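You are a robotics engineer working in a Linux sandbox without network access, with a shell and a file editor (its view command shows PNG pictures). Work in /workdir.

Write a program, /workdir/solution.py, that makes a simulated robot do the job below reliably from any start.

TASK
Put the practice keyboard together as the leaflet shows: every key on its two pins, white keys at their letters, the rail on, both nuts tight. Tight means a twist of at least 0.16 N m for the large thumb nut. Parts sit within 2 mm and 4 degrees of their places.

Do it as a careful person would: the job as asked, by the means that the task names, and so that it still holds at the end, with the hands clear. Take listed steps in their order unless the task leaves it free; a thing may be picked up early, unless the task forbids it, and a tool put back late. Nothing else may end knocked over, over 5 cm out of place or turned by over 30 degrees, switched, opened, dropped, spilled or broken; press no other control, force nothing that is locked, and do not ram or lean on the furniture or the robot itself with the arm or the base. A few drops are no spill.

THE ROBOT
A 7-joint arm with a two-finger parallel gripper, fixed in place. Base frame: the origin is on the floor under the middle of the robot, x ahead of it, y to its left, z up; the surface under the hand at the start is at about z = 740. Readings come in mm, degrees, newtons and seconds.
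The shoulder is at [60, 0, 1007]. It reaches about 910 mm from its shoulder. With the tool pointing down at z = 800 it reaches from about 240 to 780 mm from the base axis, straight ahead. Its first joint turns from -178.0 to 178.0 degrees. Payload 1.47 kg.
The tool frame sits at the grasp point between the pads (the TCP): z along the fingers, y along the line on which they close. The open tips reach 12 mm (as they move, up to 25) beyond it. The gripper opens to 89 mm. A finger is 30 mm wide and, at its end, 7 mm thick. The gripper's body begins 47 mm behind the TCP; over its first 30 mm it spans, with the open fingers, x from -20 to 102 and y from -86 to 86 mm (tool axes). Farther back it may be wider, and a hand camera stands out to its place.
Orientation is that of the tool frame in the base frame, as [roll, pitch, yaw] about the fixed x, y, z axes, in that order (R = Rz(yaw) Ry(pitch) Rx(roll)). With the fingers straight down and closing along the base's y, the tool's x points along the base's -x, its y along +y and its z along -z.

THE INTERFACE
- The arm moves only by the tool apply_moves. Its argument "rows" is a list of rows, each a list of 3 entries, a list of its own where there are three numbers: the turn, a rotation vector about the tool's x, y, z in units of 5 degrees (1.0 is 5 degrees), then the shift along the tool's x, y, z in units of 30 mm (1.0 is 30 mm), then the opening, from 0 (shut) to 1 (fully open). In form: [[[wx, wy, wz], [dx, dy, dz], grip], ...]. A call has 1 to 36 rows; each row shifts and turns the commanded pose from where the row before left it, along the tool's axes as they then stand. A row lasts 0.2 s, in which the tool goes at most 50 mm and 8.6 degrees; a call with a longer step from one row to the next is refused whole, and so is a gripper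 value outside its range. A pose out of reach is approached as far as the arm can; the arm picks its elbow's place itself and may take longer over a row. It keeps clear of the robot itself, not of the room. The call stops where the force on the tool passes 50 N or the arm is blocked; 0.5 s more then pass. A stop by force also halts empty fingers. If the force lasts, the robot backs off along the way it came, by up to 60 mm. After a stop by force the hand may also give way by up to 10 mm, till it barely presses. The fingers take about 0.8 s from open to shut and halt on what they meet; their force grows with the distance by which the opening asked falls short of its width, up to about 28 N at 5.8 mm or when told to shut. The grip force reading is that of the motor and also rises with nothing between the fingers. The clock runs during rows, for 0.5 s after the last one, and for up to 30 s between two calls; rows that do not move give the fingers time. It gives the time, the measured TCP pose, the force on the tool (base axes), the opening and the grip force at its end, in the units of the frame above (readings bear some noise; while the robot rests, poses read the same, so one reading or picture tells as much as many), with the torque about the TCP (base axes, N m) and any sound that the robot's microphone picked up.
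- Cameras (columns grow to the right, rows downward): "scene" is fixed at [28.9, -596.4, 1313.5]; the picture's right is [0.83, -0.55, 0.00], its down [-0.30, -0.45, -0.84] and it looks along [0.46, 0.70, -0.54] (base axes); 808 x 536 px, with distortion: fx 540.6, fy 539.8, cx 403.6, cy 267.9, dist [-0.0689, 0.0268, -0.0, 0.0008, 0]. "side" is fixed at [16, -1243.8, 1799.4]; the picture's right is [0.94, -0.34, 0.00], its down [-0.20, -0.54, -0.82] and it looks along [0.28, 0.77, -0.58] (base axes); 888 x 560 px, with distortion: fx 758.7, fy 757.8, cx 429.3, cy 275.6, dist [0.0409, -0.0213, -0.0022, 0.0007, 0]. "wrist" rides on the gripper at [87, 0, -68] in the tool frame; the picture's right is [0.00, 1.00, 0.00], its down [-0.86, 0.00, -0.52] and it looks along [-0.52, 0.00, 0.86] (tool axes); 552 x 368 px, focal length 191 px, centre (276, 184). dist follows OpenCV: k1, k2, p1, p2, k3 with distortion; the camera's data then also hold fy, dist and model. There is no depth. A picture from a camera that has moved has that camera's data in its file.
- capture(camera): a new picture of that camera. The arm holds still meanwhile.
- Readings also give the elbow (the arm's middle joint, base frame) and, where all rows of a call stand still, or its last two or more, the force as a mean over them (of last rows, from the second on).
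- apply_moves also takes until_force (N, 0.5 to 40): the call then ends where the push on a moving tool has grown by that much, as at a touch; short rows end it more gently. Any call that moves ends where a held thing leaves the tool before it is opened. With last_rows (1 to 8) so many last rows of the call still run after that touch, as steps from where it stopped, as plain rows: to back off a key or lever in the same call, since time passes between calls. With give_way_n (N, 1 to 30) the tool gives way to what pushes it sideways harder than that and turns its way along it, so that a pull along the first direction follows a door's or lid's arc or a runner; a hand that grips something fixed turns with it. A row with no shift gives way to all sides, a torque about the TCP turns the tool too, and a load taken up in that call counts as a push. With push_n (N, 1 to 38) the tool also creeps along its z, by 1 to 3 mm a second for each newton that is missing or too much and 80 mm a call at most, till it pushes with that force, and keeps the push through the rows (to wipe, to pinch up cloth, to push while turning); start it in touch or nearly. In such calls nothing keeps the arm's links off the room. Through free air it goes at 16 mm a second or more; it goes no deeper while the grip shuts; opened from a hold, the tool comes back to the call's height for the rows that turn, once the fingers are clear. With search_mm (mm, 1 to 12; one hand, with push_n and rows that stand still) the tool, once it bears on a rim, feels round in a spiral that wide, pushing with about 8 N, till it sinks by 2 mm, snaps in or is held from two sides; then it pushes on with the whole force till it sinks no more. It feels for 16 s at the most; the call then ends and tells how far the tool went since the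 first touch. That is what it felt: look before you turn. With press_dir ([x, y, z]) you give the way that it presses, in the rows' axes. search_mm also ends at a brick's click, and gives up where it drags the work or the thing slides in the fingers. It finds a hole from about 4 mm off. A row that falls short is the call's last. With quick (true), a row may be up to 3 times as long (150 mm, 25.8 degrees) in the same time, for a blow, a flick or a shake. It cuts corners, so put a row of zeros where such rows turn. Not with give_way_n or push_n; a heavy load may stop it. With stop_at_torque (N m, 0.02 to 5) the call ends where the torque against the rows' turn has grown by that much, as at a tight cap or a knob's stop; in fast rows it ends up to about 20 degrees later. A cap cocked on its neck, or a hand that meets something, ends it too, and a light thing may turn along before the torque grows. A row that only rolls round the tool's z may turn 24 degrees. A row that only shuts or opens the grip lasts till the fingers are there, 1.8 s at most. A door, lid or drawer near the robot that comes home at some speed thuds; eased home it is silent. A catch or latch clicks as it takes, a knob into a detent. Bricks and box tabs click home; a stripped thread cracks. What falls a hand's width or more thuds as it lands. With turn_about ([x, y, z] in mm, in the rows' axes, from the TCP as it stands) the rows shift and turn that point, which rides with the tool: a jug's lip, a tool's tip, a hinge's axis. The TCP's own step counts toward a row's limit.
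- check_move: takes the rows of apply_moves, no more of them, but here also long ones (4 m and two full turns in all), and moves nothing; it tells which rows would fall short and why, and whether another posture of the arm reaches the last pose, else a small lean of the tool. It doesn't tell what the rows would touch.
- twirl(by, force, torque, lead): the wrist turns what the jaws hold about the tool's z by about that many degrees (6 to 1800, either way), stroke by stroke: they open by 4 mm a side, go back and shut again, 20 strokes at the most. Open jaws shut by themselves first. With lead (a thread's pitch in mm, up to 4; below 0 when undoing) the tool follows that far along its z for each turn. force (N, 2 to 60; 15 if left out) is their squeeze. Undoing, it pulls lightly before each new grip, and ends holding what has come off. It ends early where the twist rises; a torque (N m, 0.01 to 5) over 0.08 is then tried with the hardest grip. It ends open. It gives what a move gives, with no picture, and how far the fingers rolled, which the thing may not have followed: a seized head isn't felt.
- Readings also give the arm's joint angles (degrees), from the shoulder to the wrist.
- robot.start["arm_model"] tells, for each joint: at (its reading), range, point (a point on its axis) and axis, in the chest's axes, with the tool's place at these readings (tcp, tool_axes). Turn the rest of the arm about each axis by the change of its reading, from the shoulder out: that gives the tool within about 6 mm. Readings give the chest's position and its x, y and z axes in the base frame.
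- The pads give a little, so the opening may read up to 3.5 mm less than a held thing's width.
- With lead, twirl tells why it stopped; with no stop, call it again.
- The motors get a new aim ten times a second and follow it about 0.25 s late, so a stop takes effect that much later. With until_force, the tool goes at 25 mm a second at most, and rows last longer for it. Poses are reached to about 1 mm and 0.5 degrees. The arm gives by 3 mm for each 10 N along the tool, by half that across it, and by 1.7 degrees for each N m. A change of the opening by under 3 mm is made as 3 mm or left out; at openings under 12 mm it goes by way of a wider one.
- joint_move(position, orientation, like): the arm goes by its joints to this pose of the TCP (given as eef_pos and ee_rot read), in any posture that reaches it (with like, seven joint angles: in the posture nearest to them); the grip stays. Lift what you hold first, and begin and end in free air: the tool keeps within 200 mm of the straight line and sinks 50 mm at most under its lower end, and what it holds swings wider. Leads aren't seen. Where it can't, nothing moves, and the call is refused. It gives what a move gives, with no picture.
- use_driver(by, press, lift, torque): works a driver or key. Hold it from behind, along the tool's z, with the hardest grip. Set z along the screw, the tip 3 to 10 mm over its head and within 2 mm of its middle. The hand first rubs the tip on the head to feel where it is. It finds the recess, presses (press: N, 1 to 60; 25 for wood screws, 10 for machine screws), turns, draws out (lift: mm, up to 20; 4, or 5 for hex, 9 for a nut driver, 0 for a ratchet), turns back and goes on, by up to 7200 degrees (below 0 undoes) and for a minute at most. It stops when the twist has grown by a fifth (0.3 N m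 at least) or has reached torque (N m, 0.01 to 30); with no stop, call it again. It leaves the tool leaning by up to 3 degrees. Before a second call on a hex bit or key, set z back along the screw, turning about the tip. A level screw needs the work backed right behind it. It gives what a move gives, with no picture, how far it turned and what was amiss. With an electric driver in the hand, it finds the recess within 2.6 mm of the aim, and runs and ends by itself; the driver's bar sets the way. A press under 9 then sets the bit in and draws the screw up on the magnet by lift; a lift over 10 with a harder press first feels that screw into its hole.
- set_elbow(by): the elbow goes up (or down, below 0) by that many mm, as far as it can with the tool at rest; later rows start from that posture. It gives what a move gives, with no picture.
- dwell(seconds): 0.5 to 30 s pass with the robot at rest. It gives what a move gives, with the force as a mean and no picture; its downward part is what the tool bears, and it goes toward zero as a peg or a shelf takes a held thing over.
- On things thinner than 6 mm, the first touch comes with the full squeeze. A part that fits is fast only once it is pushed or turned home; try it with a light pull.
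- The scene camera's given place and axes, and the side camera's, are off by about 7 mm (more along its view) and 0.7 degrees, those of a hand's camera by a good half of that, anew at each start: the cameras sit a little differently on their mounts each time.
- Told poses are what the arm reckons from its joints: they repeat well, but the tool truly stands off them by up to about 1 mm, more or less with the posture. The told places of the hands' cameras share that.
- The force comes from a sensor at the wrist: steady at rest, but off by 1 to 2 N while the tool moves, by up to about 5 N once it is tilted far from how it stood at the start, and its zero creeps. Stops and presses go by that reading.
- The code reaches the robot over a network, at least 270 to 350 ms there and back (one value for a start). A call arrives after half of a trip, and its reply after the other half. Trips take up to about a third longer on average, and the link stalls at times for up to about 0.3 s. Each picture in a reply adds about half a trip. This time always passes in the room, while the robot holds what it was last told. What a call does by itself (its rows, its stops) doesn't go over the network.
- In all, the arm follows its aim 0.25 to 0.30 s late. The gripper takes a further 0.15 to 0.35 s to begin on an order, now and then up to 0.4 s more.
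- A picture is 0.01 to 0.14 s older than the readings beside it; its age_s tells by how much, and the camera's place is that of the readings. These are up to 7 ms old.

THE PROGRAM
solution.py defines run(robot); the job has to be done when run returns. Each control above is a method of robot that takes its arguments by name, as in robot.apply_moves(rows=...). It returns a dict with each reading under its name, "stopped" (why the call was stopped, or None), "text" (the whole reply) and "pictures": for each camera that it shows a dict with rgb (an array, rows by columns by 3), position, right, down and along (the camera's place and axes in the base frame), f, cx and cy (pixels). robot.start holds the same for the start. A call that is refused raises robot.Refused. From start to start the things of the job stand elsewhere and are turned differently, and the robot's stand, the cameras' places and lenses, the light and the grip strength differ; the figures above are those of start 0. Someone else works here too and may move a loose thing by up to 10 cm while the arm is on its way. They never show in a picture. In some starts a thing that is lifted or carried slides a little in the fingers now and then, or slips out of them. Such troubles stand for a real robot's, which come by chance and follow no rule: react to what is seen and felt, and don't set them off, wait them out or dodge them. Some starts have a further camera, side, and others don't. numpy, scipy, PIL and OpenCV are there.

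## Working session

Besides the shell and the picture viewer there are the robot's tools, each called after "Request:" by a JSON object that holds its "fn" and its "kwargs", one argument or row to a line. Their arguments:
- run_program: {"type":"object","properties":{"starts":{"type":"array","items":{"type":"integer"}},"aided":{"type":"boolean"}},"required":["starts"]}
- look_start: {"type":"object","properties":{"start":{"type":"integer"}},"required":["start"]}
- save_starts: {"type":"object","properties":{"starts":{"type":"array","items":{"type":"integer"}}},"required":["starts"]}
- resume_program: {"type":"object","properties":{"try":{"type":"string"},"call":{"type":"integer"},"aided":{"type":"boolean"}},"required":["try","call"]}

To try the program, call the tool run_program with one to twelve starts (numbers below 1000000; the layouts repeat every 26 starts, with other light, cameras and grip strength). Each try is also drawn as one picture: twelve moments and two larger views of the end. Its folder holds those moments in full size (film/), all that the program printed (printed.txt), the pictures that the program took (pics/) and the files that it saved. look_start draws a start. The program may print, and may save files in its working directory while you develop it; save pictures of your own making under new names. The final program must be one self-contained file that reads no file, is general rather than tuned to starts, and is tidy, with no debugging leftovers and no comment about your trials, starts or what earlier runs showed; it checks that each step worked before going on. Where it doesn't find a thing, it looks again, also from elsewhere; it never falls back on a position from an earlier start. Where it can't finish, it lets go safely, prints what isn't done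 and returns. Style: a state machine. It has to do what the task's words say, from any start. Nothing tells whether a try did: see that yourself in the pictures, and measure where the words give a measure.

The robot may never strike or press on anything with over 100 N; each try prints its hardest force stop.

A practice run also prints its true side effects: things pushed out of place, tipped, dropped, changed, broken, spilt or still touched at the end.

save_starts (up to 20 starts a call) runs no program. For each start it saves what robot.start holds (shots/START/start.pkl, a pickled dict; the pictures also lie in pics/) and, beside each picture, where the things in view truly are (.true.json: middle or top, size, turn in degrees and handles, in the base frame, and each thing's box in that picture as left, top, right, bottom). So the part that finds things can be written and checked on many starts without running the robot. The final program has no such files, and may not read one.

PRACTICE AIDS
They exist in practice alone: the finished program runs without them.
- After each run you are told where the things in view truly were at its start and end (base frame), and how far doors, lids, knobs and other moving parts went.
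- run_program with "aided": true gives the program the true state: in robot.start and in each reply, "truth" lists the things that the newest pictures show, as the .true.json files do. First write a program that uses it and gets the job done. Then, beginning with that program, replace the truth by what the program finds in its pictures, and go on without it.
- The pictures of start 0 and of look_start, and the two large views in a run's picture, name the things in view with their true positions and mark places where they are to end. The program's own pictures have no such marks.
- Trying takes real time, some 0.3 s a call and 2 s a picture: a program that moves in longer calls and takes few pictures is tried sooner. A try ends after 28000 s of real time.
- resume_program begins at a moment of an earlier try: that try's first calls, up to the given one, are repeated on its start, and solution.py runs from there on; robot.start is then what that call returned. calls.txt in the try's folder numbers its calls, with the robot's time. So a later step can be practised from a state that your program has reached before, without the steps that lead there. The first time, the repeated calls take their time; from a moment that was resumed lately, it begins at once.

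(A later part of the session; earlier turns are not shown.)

```bash
cd /workdir; ls; ls dev dev/src runs; cat dev/base.py dev/kin.py dev/efit.py
```

```text
dev
pics
runs
shots
solution.py
start0
v
dev:
ba.py
base.py
cams0.pkl
cams_frame.pkl
efit.py
ex1.py
ex2.py
ex3.py
geo.py
kin.py
m1.py
m2.py
sheet.py
src
t1.py
t10.py
t2.py
t3.py
t4.py
t5.py
t6.py
t7.py
t8.py
t9.py

dev/src:

runs:
003_start0
004_start0
005_start0
005_start1
005_start10
005_start15
005_start17
005_start19
005_start2
005_start20
005_start21
005_start24
005_start5
005_start7
import numpy as np, pickle, math
from scipy.spatial.transform import Rotation as Rot

def rot_of(rpy): return Rot.from_euler('xyz', rpy, degrees=True).as_matrix()
def rpy_of(R): return Rot.from_matrix(R).as_euler('xyz', degrees=True)
def down(yaw, pitch=0.0, roll=0.0):
    """tool pointing down, camera looking along heading yaw; pitch>0 turns the camera axis toward straight down"""
    R0 = np.array([[-1,0,0],[0,1,0],[0,0,-1.]])
    return Rot.from_euler('z', yaw, degrees=True).as_matrix() @ R0 @ Rot.from_euler('y', pitch, degrees=True).as_matrix() @ Rot.from_euler('x', roll, degrees=True).as_matrix()

class Arm:
    def __init__(s, robot):
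        s.robot = robot; s.r = robot.start; s.grip = min(1.0, s.r['opening']/89.0); s.log=[]
        s.sync()
    def sync(s):
        s.p = np.array(s.r['eef_pos'], float); s.R = rot_of(s.r['ee_rot'])
    def rows(s, p, R, grip=None, step=45., turn=8.):
        if grip is not None: s.grip = grip
        p = np.array(p, float)
        w = Rot.from_matrix(s.R.T @ R).as_rotvec()
        n = max(1, int(math.ceil(max(np.linalg.norm(p-s.p)/step, np.degrees(np.linalg.norm(w))/turn))))
        d = (p-s.p)/n; out=[]
        for i in range(n):
            out.append([list(np.degrees(w)/n/5), list(s.R.T@d/30), s.grip])
            s.R = s.R @ Rot.from_rotvec(w/n).as_matrix(); s.p = s.p+d
        return out
    def do(s, rows, **kw):
        for i in range(0,len(rows),36):
            s.r = s.robot.apply_moves(rows=rows[i:i+36], **kw)
            if s.r['stopped']: break
        return s.r
    def go(s, p, R, grip=None, step=45., turn=8., **kw):
        s.sync()
        r = s.do(s.rows(p,R,grip,step,turn), **kw)
        e = np.array(r['eef_pos'])-p
        er = np.degrees(Rot.from_matrix(R.T@rot_of(r['ee_rot'])).as_rotvec())
        print('go', np.round(p,1), 'err', np.round(e,2), np.round(er,2), r['stopped'], 't',r['clock'], 'pics', list(r.get('pictures',{})), 'F', r['contact_force'], 'open', r['opening'], 'q', r['joint angles'])
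        return r
    def shot(s, tag, cam='wrist'):
        r = s.robot.capture(camera=cam)
        s.log.append((tag, {k:v for k,v in r.items() if k not in ('scene','side','wrist')}))
        return r
    def dump(s, name='log.pkl'):
        pickle.dump(s.log, open(name,'wb'))
class Kin:
    def __init__(s, start):
        m = start['arm_model']; o = np.array(start['chest position']); A = np.array(start['chest axes']).T
        s.q0 = np.radians(m['at']); s.lim = np.radians(m['range'])
        s.pt = np.array(m['point']) @ A.T + o; s.ax = np.array(m['axis']) @ A.T
        s.ax /= np.linalg.norm(s.ax, axis=1)[:, None]
        s.p0 = np.array(start['eef_pos'], float); s.R0 = rot_of(start['ee_rot'])
    def fk(s, q):
        R = np.eye(3); t = np.zeros(3); pts=[]; axs=[]
        Q = Rot.from_rotvec(s.ax*(q-s.q0)[:,None]).as_matrix()
        for i in range(7):
            pts.append(R@s.pt[i]+t); axs.append(R@s.ax[i])
            t = t + R@(s.pt[i]-Q[i]@s.pt[i]); R = R@Q[i]
        return R@s.p0+t, R@s.R0, np.array(pts), np.array(axs)
    def ik(s, p, R, q3=0.0, seed=None):
        az = math.atan2(p[1], p[0]-60)
        q = np.array([az-0.8*q3, 0.2, q3, 1.9, 0, 1.0, 0]) if seed is None else np.array(seed)
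        if seed is None:
            q[6] = (az - math.atan2(R[1,0],R[0,0]) + math.pi) % (2*math.pi) - math.pi
        free=[0,1,3,4,5,6]
        for it in range(60):
            pp, RR, pts, axs = s.fk(q)
            e = np.r_[(p-pp)/300, Rot.from_matrix(R@RR.T).as_rotvec()]
            if np.abs(e).max()<3e-4: return q
            J = np.vstack([np.cross(axs, pp-pts).T/300, axs.T])[:,free]
            d = J.T@np.linalg.solve(J@J.T+1e-4*np.eye(6), e)
            q[free] += d*min(1,0.4/np.abs(d).max())
        return None
"""dev: edge fitter with free model dimensions"""
from geo import *
from scipy.ndimage import map_coordinates
def seg(a,b,out,w,step=4.,n=None,tag=''):
    a=np.array(a,float); b=np.array(b,float)
    s=(np.arange(n)+.5)/n
    P=a+(b-a)*s[:,None]; T=np.tile((b-a)/np.linalg.norm(b-a),(n,1))
    return np.c_[P,T,np.tile(out,(n,1)),np.tile(w,(n,1))]
def ring(c,r,w,n=12):
    t=(np.arange(n)+.5)*2*np.pi/n; N=np.c_[np.cos(t),np.sin(t),0*t]
    return np.c_[c+r*N,-N[:,1],N[:,0],0*t,N,np.tile(w,(n,1))]
def hidden(c,P,boxes):
    h=np.zeros(len(P),bool); d=c-P; d=np.where(np.abs(d)<1e-9,1e-9,d)
    for lo,hi in boxes:
        a=(np.array(lo)-P)/d; b=(np.array(hi)-P)/d
        t0=np.minimum(a,b).max(1); t1=np.maximum(a,b).min(1)
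        h|=(t1>np.maximum(t0,0))&(t0<1)
    return h
FM=np.ones((368,552),np.uint8)
cv2.fillPoly(FM,[np.array([[185,218],[218,218],[218,290],[180,350],[372,350],[350,290],[350,218],[385,218],[520,368],[40,368]])],0)
def measure(v,E,reach,mask=FM):
    uv=proj(v,E[:,:3]); t=proj(v,E[:,:3]+E[:,3:6]*.1)-uv; t/=np.linalg.norm(t,axis=1)[:,None]+1e-12
    n=np.c_[-t[:,1],t[:,0]]; n*=np.sign(((proj(v,E[:,:3]+E[:,6:9]*.1)-uv)*n).sum(1))[:,None]
    ok=(uv[:,0]>4)&(uv[:,0]<547)&(uv[:,1]>4)&(uv[:,1]<363)&((E[:,:3]-v['c'])@v['R'][:,2]>10)
    ok[ok]=mask[uv[ok,1].astype(int),uv[ok,0].astype(int)]>0
    s=np.arange(-reach-1.5,reach+1.51,.25)
    g=uv[:,None,None]+s[None,:,None,None]*n[:,None,None]+np.array([-1,0,1.])[None,None,:,None]*t[:,None,None]
    g=np.nan_to_num(g).reshape(len(E),-1,2).astype(np.float32)
    I=cv2.remap(v['rgb'].astype(np.float32),g[...,0],g[...,1],cv2.INTER_LINEAR).reshape(len(E),len(s),3,3).mean(2)
    I=(I*E[:,None,9:12]).sum(2)
    d=I[:,:-6]+I[:,1:-5]-I[:,5:-1]-I[:,6:]; d/=2; s=s[3:-3]
    k=np.argmax((d*np.exp(-.5*(s/reach/1.2)**2))[:,1:-1],1)+1; i=np.arange(len(E))
    a,b,c=d[i,k-1],d[i,k],d[i,k+1]
    off=s[k]+.25*np.clip(.5*(a-c)/np.minimum(a-2*b+c,-1e-6),-1,1)
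    ok&=(b>10)&(np.abs(off)<reach)
    return ok,uv+off[:,None]*n,n,b
def place(E,R,o):
    E=E.copy(); E[:,:3]=E[:,:3]@R.T+o; E[:,3:6]=E[:,3:6]@R.T; E[:,6:9]=E[:,6:9]@R.T; return E
def rz(d): return Rot.from_euler('z',d,degrees=True).as_matrix()
def moved(v,e): return dict(v,c=v['c']+e[:3],R=Rot.from_rotvec(e[3:]/200).as_matrix()@v['R'])
def draw(v,E,ok,tgt,sc=3):
    im=cv2.resize(np.ascontiguousarray(v['rgb'][:,:,::-1]),None,fx=sc,fy=sc,interpolation=cv2.INTER_CUBIC)
    uv=proj(v,E[:,:3])
    for p,q,o in zip(uv,tgt,ok):
        if o:
            e=np.linalg.norm(p-q); p=((p+.5)*sc-.5).round().astype(int)
            cv2.circle(im,tuple(map(int,p)),1,(0,255,0) if e<.5 else (0,0,255),-1)
    return im
```

```bash
cd /workdir; cat solution.py; cat dev/sheet.py dev/geo.py; cat dev/m1.py | head -120
```

```text
import numpy as np, pickle, math
from scipy.spatial.transform import Rotation as Rot

def rot_of(rpy): return Rot.from_euler('xyz', rpy, degrees=True).as_matrix()
def rpy_of(R): return Rot.from_matrix(R).as_euler('xyz', degrees=True)
def down(yaw, pitch=0.0, roll=0.0):
    """tool pointing down, camera looking along heading yaw; pitch>0 turns the camera axis toward straight down"""
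    R0 = np.array([[-1,0,0],[0,1,0],[0,0,-1.]])
    return Rot.from_euler('z', yaw, degrees=True).as_matrix() @ R0 @ Rot.from_euler('y', pitch, degrees=True).as_matrix() @ Rot.from_euler('x', roll, degrees=True).as_matrix()

class Arm:
    def __init__(s, robot):
        s.robot = robot; s.r = robot.start; s.grip = min(1.0, s.r['opening']/89.0); s.log=[]
        s.sync()
    def sync(s):
        s.p = np.array(s.r['eef_pos'], float); s.R = rot_of(s.r['ee_rot'])
    def rows(s, p, R, grip=None, step=45., turn=8.):
        if grip is not None: s.grip = grip
        p = np.array(p, float)
        w = Rot.from_matrix(s.R.T @ R).as_rotvec()
        n = max(1, int(math.ceil(max(np.linalg.norm(p-s.p)/step, np.degrees(np.linalg.norm(w))/turn))))
        d = (p-s.p)/n; out=[]
        for i in range(n):
            out.append([list(np.degrees(w)/n/5), list(s.R.T@d/30), s.grip])
            s.R = s.R @ Rot.from_rotvec(w/n).as_matrix(); s.p = s.p+d
        return out
    def do(s, rows, **kw):
        for i in range(0,len(rows),36):
            s.r = s.robot.apply_moves(rows=rows[i:i+36], **kw)
            if s.r['stopped']: break
        return s.r
    def go(s, p, R, grip=None, step=45., turn=8., **kw):
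        s.sync()
        r = s.do(s.rows(p,R,grip,step,turn), **kw)
        e = np.array(r['eef_pos'])-p
        er = np.degrees(Rot.from_matrix(R.T@rot_of(r['ee_rot'])).as_rotvec())
        print('go', np.round(p,1), 'err', np.round(e,2), np.round(er,2), r['stopped'], 't',r['clock'], 'pics', list(r.get('pictures',{})), 'F', r['contact_force'], 'open', r['opening'], 'q', r['joint angles'])
        return r
    def shot(s, tag, cam='wrist'):
        r = s.robot.capture(camera=cam)
        s.log.append((tag, {k:v for k,v in r.items() if k not in ('scene','side','wrist')}))
        return r
    def dump(s, name='log.pkl'):
        pickle.dump(s.log, open(name,'wb'))
class Kin:
    def __init__(s, start):
        m = start['arm_model']; o = np.array(start['chest position']); A = np.array(start['chest axes']).T
        s.q0 = np.radians(m['at']); s.lim = np.radians(m['range'])
        s.pt = np.array(m['point']) @ A.T + o; s.ax = np.array(m['axis']) @ A.T
        s.ax /= np.linalg.norm(s.ax, axis=1)[:, None]
        s.p0 = np.array(start['eef_pos'], float); s.R0 = rot_of(start['ee_rot'])
    def fk(s, q):
        R = np.eye(3); t = np.zeros(3); pts=[]; axs=[]
        Q = Rot.from_rotvec(s.ax*(q-s.q0)[:,None]).as_matrix()
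        for i in range(7):
            pts.append(R@s.pt[i]+t); axs.append(R@s.ax[i])
            t = t + R@(s.pt[i]-Q[i]@s.pt[i]); R = R@Q[i]
        return R@s.p0+t, R@s.R0, np.array(pts), np.array(axs)
    def ik(s, p, R, q3=0.0, seed=None):
        az = math.atan2(p[1], p[0]-60)
        q = np.array([az-0.8*q3, 0.2, q3, 1.9, 0, 1.0, 0]) if seed is None else np.array(seed)
        if seed is None:
            q[6] = (az - math.atan2(R[1,0],R[0,0]) + math.pi) % (2*math.pi) - math.pi
        free=[0,1,3,4,5,6]
        for it in range(60):
            pp, RR, pts, axs = s.fk(q)
            e = np.r_[(p-pp)/300, Rot.from_matrix(R@RR.T).as_rotvec()]
            if np.abs(e).max()<3e-4: return q
            J = np.vstack([np.cross(axs, pp-pts).T/300, axs.T])[:,free]
            d = J.T@np.linalg.solve(J@J.T+1e-4*np.eye(6), e)
            q[free] += d*min(1,0.4/np.abs(d).max())
        return None
def run(robot):
    k=Kin(robot.start); log=[]; st={'r':robot.start}
    T={t['name']+str(i):t for i,t in enumerate(robot.start['truth'])}
    def jm(p,R):
        q=k.ik(np.array(p,float),R)
        if q is None or abs(q[6])>3.0: print('no ik',p); return False
        try: st['r']=robot.joint_move(position=list(map(float,p)),orientation=list(rpy_of(R)),like=list(np.degrees(q)))
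        except robot.Refused as e: print(p,e); return False
        st['r']=robot.apply_moves(rows=[[[0,0,0],[0,0,0],0.31]])
        return True
    def shot(tag):
        r=robot.capture(camera='wrist'); a=st['r']
        log.append((tag,dict(pictures=r['pictures'],eef_pos=a['eef_pos'],ee_rot=a['ee_rot'],opening=a['opening'],q=a['joint angles'])))
    def look(tag,p,R):
        if jm(p,R): shot(tag); return True
    fr=[t for t in T.values() if t['name']=='key frame'][0]; h=fr['yaw']+90; c=np.array(fr['centre'][:2]+[740.])
    def F(u,v,z,c=c,h=h):
        t=math.radians(h); return c+np.array([u*math.cos(t)-v*math.sin(t), u*math.sin(t)+v*math.cos(t), z])
    az=math.degrees(math.atan2(robot.start['eef_pos'][1],robot.start['eef_pos'][0]-60))/2
    look('high',[60+380*math.cos(math.radians(az)),380*math.sin(math.radians(az)),1080],down(180+az,28))
    look('c3',F(0,0,200),down(180+h,20))
    look('c0',F(-20,0,130),down(180+h)); look('c1',F(-20,0,130),down(180+h+90)); look('c2',F(-20,0,130),down(180+h-90))
    for tag,v in (('s0',-220),('s1',-400),('s2',220),('s3',400)): look(tag,F(0,v,220),down(180+h,24))
    pick=[t for t in T.values() if t['name'] in ('key stop rail',)]+[t for t in T.values() if t['name']=='white e key']+[t for t in T.values() if t['name']=='black key'][:1]+[t for t in T.values() if t['name']=='large thumb nut'][:1]
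    for i,t in enumerate(pick):
        p=np.array(t['centre'][:2]+[740.]); r=np.hypot(p[0]-60,p[1])
        if 'rail' in t['name'] or 'nut' in t['name']:
            a=math.degrees(math.atan2(p[1],p[0]-60))
            look('a'+str(i),F(-90,0,130,p,a),down(180+a,25))
        else:
            if jm(F(0,0,130,p,t['yaw']+90),down(270+t['yaw'])): look('a'+str(i),F(0,0,85,p,t['yaw']+90),down(270+t['yaw'])); jm(F(0,0,140,p,t['yaw']+90),down(270+t['yaw']))
    pickle.dump(log,open('log.pkl','wb')); pickle.dump(robot.start['truth'],open('truth.pkl','wb'))
import sys,pickle,cv2,numpy as np
def load(run):
    return pickle.load(open(f'/workdir/runs/{run}/log.pkl','rb'))
def sheet(ims,cols,out,scale=1):
    ims=[cv2.resize(i,None,fx=scale,fy=scale,interpolation=cv2.INTER_CUBIC if scale>1 else cv2.INTER_AREA) if scale!=1 else i for i in ims]
    h=max(i.shape[0] for i in ims); w=max(i.shape[1] for i in ims)
    ims=[cv2.copyMakeBorder(i,0,h-i.shape[0],0,w-i.shape[1],0) for i in ims]
    while len(ims)%cols: ims.append(ims[0]*0)
    cv2.imwrite(out,np.vstack([np.hstack(ims[i:i+cols]) for i in range(0,len(ims),cols)]))
if __name__=='__main__':
    L=dict(load(sys.argv[1])); cols=int(sys.argv[2]); sc=float(sys.argv[3]); ims=[]
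    for t in sys.argv[4:]:
        im=np.ascontiguousarray(list(L[t]['pictures'].values())[0]['rgb'][:,:,::-1]); cv2.putText(im,t,(3,12),0,0.4,(0,255,255),1); ims.append(im)
    sheet(ims,cols,'/workdir/v/a.png',sc)
import sys,pickle,cv2,numpy as np
sys.path.insert(0,'/workdir/dev')
from sheet import *
from scipy.spatial.transform import Rotation as Rot
from scipy.optimize import least_squares
V=pickle.load(open('/workdir/dev/cams0.pkl','rb'))
F=191.3; CX=275.5; CY=183.5
def proj(v,X):
    q=(np.asarray(X,float)-v['c'])@v['R']
    return np.stack([F*q[...,0]/q[...,2]+CX,F*q[...,1]/q[...,2]+CY],-1)
def back(v,uv,z):
    uv=np.asarray(uv,float)
    d=np.concatenate([(uv-[CX,CY])/F,np.ones(uv.shape[:-1]+(1,))],-1)@v['R'].T
    return v['c']+d*((z-v['c'][2])/d[...,2])[...,None]
def plane(v,o,ex,ey,xr,yr,s):
    xs=np.arange(xr[0],xr[1],1/s)+.5/s; ys=np.arange(yr[0],yr[1],1/s)+.5/s
    X=np.asarray(o,float)+xs[None,:,None]*np.asarray(ex)+ys[:,None,None]*np.asarray(ey)
    uv=proj(v,X).astype(np.float32)
    return cv2.remap(np.ascontiguousarray(v['rgb'][:,:,::-1]),uv[...,0],uv[...,1],cv2.INTER_CUBIC)
def grid(im,xr,yr,s,step=10):
    im=im.copy()
    for x in range(int(np.ceil(xr[0]/step))*step,int(xr[1]),step):
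        c=int(round((x-xr[0])*s)); 
        for y in range(int(np.ceil(yr[0]/step))*step,int(yr[1]),step):
            r=int(round((y-yr[0])*s)); im[max(r-1,0):r+1,max(c-1,0):c+1]=(255,255,0)
        if x%(2*step)==0: cv2.putText(im,str(x),(c-8,10),0,0.35,(255,255,0),1)
    for y in range(int(np.ceil(yr[0]/step))*step,int(yr[1]),step):
        if y%(2*step)==0: cv2.putText(im,str(y),(0,int((y-yr[0])*s)+3),0,0.35,(255,255,0),1)
    return im
def tri(obs):
    A=np.zeros((3,3));b=np.zeros(3)
    for v,uv in obs:
        d=back(v,uv,0)-v['c']; d/=np.linalg.norm(d); M=np.eye(3)-np.outer(d,d); A+=M; b+=M@v['c']
    return np.linalg.solve(A,b)
from efit import *
R_,G_,B_=np.eye(3)
WT=[75.2,47,18.8,5.04,-21.82,-48.68,-75.54]; BT=[61.1,32.9,-8.39,-35.25,-62.11]
D=dict(wf=-111,bf=-67,bb=27.5,gz=20,gr=5.7,rz=28,rr=4.7,fr0=-124,fr1=-54,frz=17,frv=82,br0=2,br1=38,brz=26,brv=82,k0=108,k1=140,kz=29,kv=82,cv=106,cz=54,c0=-144,c1=143,ci=84,s0=-145,sz=35,pitch=23.5,ws=0,bs=0,sw=0)
def model(d):
    E=[];X,Y,Z=np.eye(3)
    for i in range(7): E.append(ring([d['wf'],(3-i)*d['pitch'],d['gz']],d['gr'],-R_))
    for v in BT: E.append(ring([d['bf'],v+d['bs'],d['gz']],d['gr'],-R_))
    for v in WT: E.append(ring([11.5,v+d['ws'],d['rz']],d['rr'],-G_))
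    for v in BT: E.append(ring([d['bb'],v+d['bs'],d['rz']],d['rr'],-G_))
    for a,b,z,v in ((d['fr0'],d['fr1'],d['frz'],d['frv']),(d['br0'],d['br1'],d['brz'],d['brv'])):
        E+=[seg([a,-75,z],[a,75,z],-X,G_,n=24),seg([b,-75,z],[b,75,z],X,G_,n=24)]
        for s in (1,-1): E.append(seg([a+3,s*v,z],[b-3,s*v,z],s*Y,G_,n=8))
    w=G_-R_
    E+=[seg([d['k0'],-75,d['kz']],[d['k0'],75,d['kz']],-X,w,n=24),seg([d['k1'],-75,d['kz']],[d['k1'],75,d['kz']],X,w,n=24)]
    for s in (1,-1):
        E.append(seg([111,s*d['kv'],d['kz']],[137,s*d['kv'],d['kz']],s*Y,w,n=6))
        E.append(seg([-138,s*d['cv'],d['cz']],[138,s*d['cv'],d['cz']],s*Y,-G_,n=40))
        E.append(seg([d['c0'],s*87,d['cz']],[d['c0'],s*103,d['cz']],-X,-G_,n=6))
        E.append(seg([d['c1'],s*87,d['cz']],[d['c1'],s*103,d['cz']],X,-G_,n=6))
        E.append(seg([-138,s*d['ci'],d['cz']],[138,s*d['ci'],d['cz']],-s*Y,B_*2,n=40))
    E.append(seg([d['s0'],-75,d['sz']],[d['s0'],75,d['sz']],-X,-G_,n=24))
    return np.vstack(E)
boxes=[([-143,85,0],[142,105,52.5]),([-143,-105,0],[142,-85,52.5]),([-144,-85,0],[-138,85,33])]
tags=['f0','f1','f2','f3','f5','f6','f7','f8','f9','f10','f11','f12','f13','f14','f15','f16','f17','f18','f19','f20','f21','f22']
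keys=list(D); x=np.r_[list(D.values()),np.zeros(6*len(tags))].astype(float); nk=len(keys)
R0=rz(-8.37); o=np.array([527,119.2,740.])
VV=[dict(V[t],c=R0.T@(V[t]['c']-o),R=R0.T@V[t]['R']) for t in tags]
x0=x.copy()
for reach in (3,2,1.5,1.5):
    d=dict(zip(keys,x)); E=model(d); obs=[]
    for i,v in enumerate(VV):
        v=moved(v,x[nk+6*i:nk+6*i+6]); ok,tg,n,b=measure(v,E,reach); ok&=~hidden(v['c'],E[:,:3],boxes)
        # only silhouettes for outer cheek edges
        sil=(E[:,10]==-1)&(E[:,2]>30)&(((v['c']-E[:,:3])*E[:,6:9]).sum(1)>0); ok&=~sil
        obs.append((ok,tg[ok],n[ok]))
    def res(x):
        d=dict(zip(keys,x)); E=model(d); r=[]
        for i,(v,(ok,tg,n)) in enumerate(zip(VV,obs)):
            r.append((((proj(moved(v,x[nk+6*i:nk+6*i+6]),E[ok,:3])-tg)*n).sum(1))/.3)
        return np.r_[np.concatenate(r),(x-x0)[:nk]/3,x[nk:]/.4]
    for it in range(4):
        r=res(x); J=np.array([(res(x+1e-3*e)-r)/1e-3 for e in np.eye(len(x))]).T if it==0 else J
        w=1/(1+(r/1.5)**2); w[-len(x):]=1
        x=x-np.linalg.solve(J.T@(J*w[:,None]),J.T@(w*r))
    print(reach,np.median(np.abs(r))*.3,len(r))
print({k:round(float(v),2) for k,v in zip(keys,x)}); print(x[nk:].reshape(-1,6).std(0),x[nk:].reshape(-1,6).mean(0))
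E=model(dict(zip(keys,x))); ims=[]
for t in ('f13','f17'):
    i=tags.index(t); v=moved(VV[i],x[nk+6*i:nk+6*i+6]); ok,tg,n,b=measure(v,E,1.5); ims.append(draw(v,E,ok,tg,3)[:,350:1300])
sheet(ims,2,'/workdir/v/a.png')
pickle.dump({t:moved(VV[i],x[nk+6*i:nk+6*i+6]) for i,t in enumerate(tags)},open('cams_frame.pkl','wb'))
```

View /workdir/start0/pics/000_scene.png

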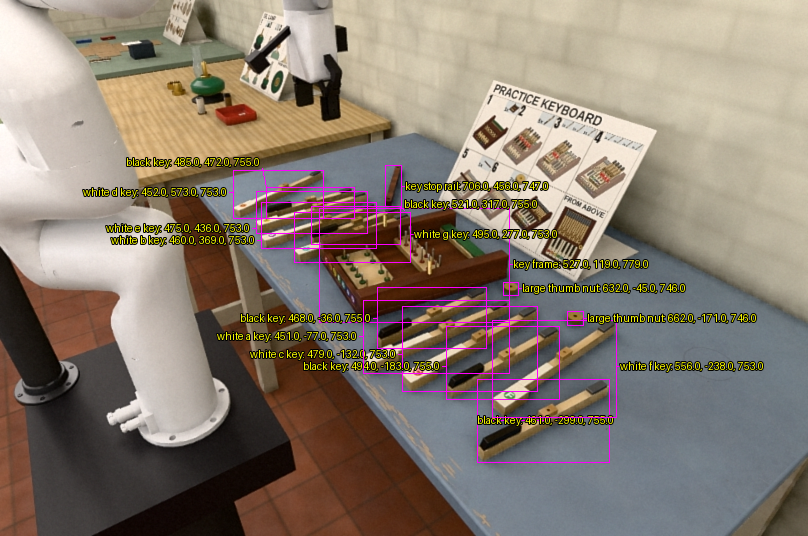

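```bash
cd /workdir/dev; python sheet.py 005_start0 3 1 high c3 c0 c1 c2 s0 s1 s2 s3 a0 a1 a2 a3; cp /workdir/v/a.png /workdir/v/b.png; python sheet.py 005_start20 3 1 high c3 c0 c1 c2 s0 s1 s2 s3 a0 a1 a3; cat /workdir/shots/0/pics/000_scene.true.json | head -50; ls /workdir/shots/0 /workdir/shots/0/pics
```

```text
{"time_s": 0.0, "things": [{"name": "key frame", "centre": [527.0, 119.0, 779.0], "size": [216.0, 296.0, 78.0], "yaw": -98.0, "tilt": 0, "foot_top_z": [740.0, 817.0], "box": [319, 208, 509, 322]}, {"name": "white c key", "centre": [479.0, -132.0, 753.0], "size": [22.0, 271.0, 27.0], "yaw": -88.0, "tilt": 0, "foot_top_z": [740.0, 767.0], "box": [402, 306, 537, 391]}, {"name": "black key", "centre": [521.0, 317.0, 755.0], "size": [12.0, 220.0, 31.0], "yaw": -88.0, "tilt": 0, "foot_top_z": [740.0, 771.0], "box": [311, 206, 400, 244]}, {"name": "white d key", "centre": [452.0, 573.0, 753.0], "size": [22.0, 271.0, 27.0], "yaw": -72.0, "tilt": 0, "foot_top_z": [740.0, 767.0], "box": [233, 170, 323, 218]}, {"name": "black key", "centre": [461.0, -299.0, 755.0], "size": [12.0, 220.0, 31.0], "yaw": -94.0, "tilt": 0, "foot_top_z": [740.0, 771.0], "box": [477, 379, 609, 462]}, {"name": "white e key", "centre": [475.0, 436.0, 753.0], "size": [22.0, 271.0, 27.0], "yaw": -90.0, "tilt": 0, "foot_top_z": [740.0, 767.0], "box": [256, 191, 367, 233]}, {"name": "white f key", "centre": [556.0, -238.0, 753.0], "size": [22.0, 271.0, 27.0], "yaw": -86.0, "tilt": 0, "foot_top_z": [740.0, 767.0], "box": [492, 320, 616, 417]}, {"name": "black key", "centre": [468.0, -36.0, 755.0], "size": [12.0, 220.0, 31.0], "yaw": -89.0, "tilt": 0, "foot_top_z": [740.0, 771.0], "box": [377, 287, 486, 348]}, {"name": "white g key", "centre": [495.0, 277.0, 753.0], "size": [22.0, 271.0, 27.0], "yaw":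 -89.0, "tilt": 0, "foot_top_z": [740.0, 767.0], "box": [294, 212, 410, 262]}, {"name": "black key", "centre": [494.0, -183.0, 755.0], "size": [12.0, 220.0, 31.0], "yaw": -89.0, "tilt": 0, "foot_top_z": [740.0, 771.0], "box": [446, 326, 559, 399]}, {"name": "white a key", "centre": [451.0, -77.0, 753.0], "size": [22.0, 271.0, 27.0], "yaw": -92.0, "tilt": 0, "foot_top_z": [740.0, 767.0], "box": [363, 300, 509, 373]}, {"name": "black key", "centre": [485.0, 472.0, 755.0], "size": [12.0, 220.0, 31.0], "yaw": -92.0, "tilt": 0, "foot_top_z": [740.0, 771.0], "box": [266, 187, 354, 218]}, {"name": "white b key", "centre": [460.0, 369.0, 753.0], "size": [22.0, 271.0, 27.0], "yaw": -89.0, "tilt": 0, "foot_top_z": [740.0, 767.0], "box": [261, 202, 376, 248]}, {"name": "key stop rail", "centre": [706.0, 456.0, 747.0], "size": [216.0, 15.0, 14.0], "yaw": -130.0, "tilt": 0, "foot_top_z": [740.0, 754.0], "box": [385, 165, 401, 206]}, {"name": "large thumb nut", "centre": [632.0, -45.0, 746.0], "size": [25.0, 25.0, 12.0], "yaw": 37.0, "tilt": 0, "foot_top_z": [740.0, 752.0], "box": [503, 282, 518, 295]}, {"name": "large thumb nut", "centre": [662.0, -171.0, 746.0], "size": [25.0, 25.0, 12.0], "yaw": -28.0, "tilt": 0, "foot_top_z": [740.0, 752.0], "box": [567, 311, 583, 325]}]}/workdir/shots/0:
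pics
start.pkl

/workdir/shots/0/pics:
000_scene.json
000_scene.png
000_scene.true.json
000_side.json
000_side.png
000_side.true.json
000_wrist.json
000_wrist.png
000_wrist.true.json
```

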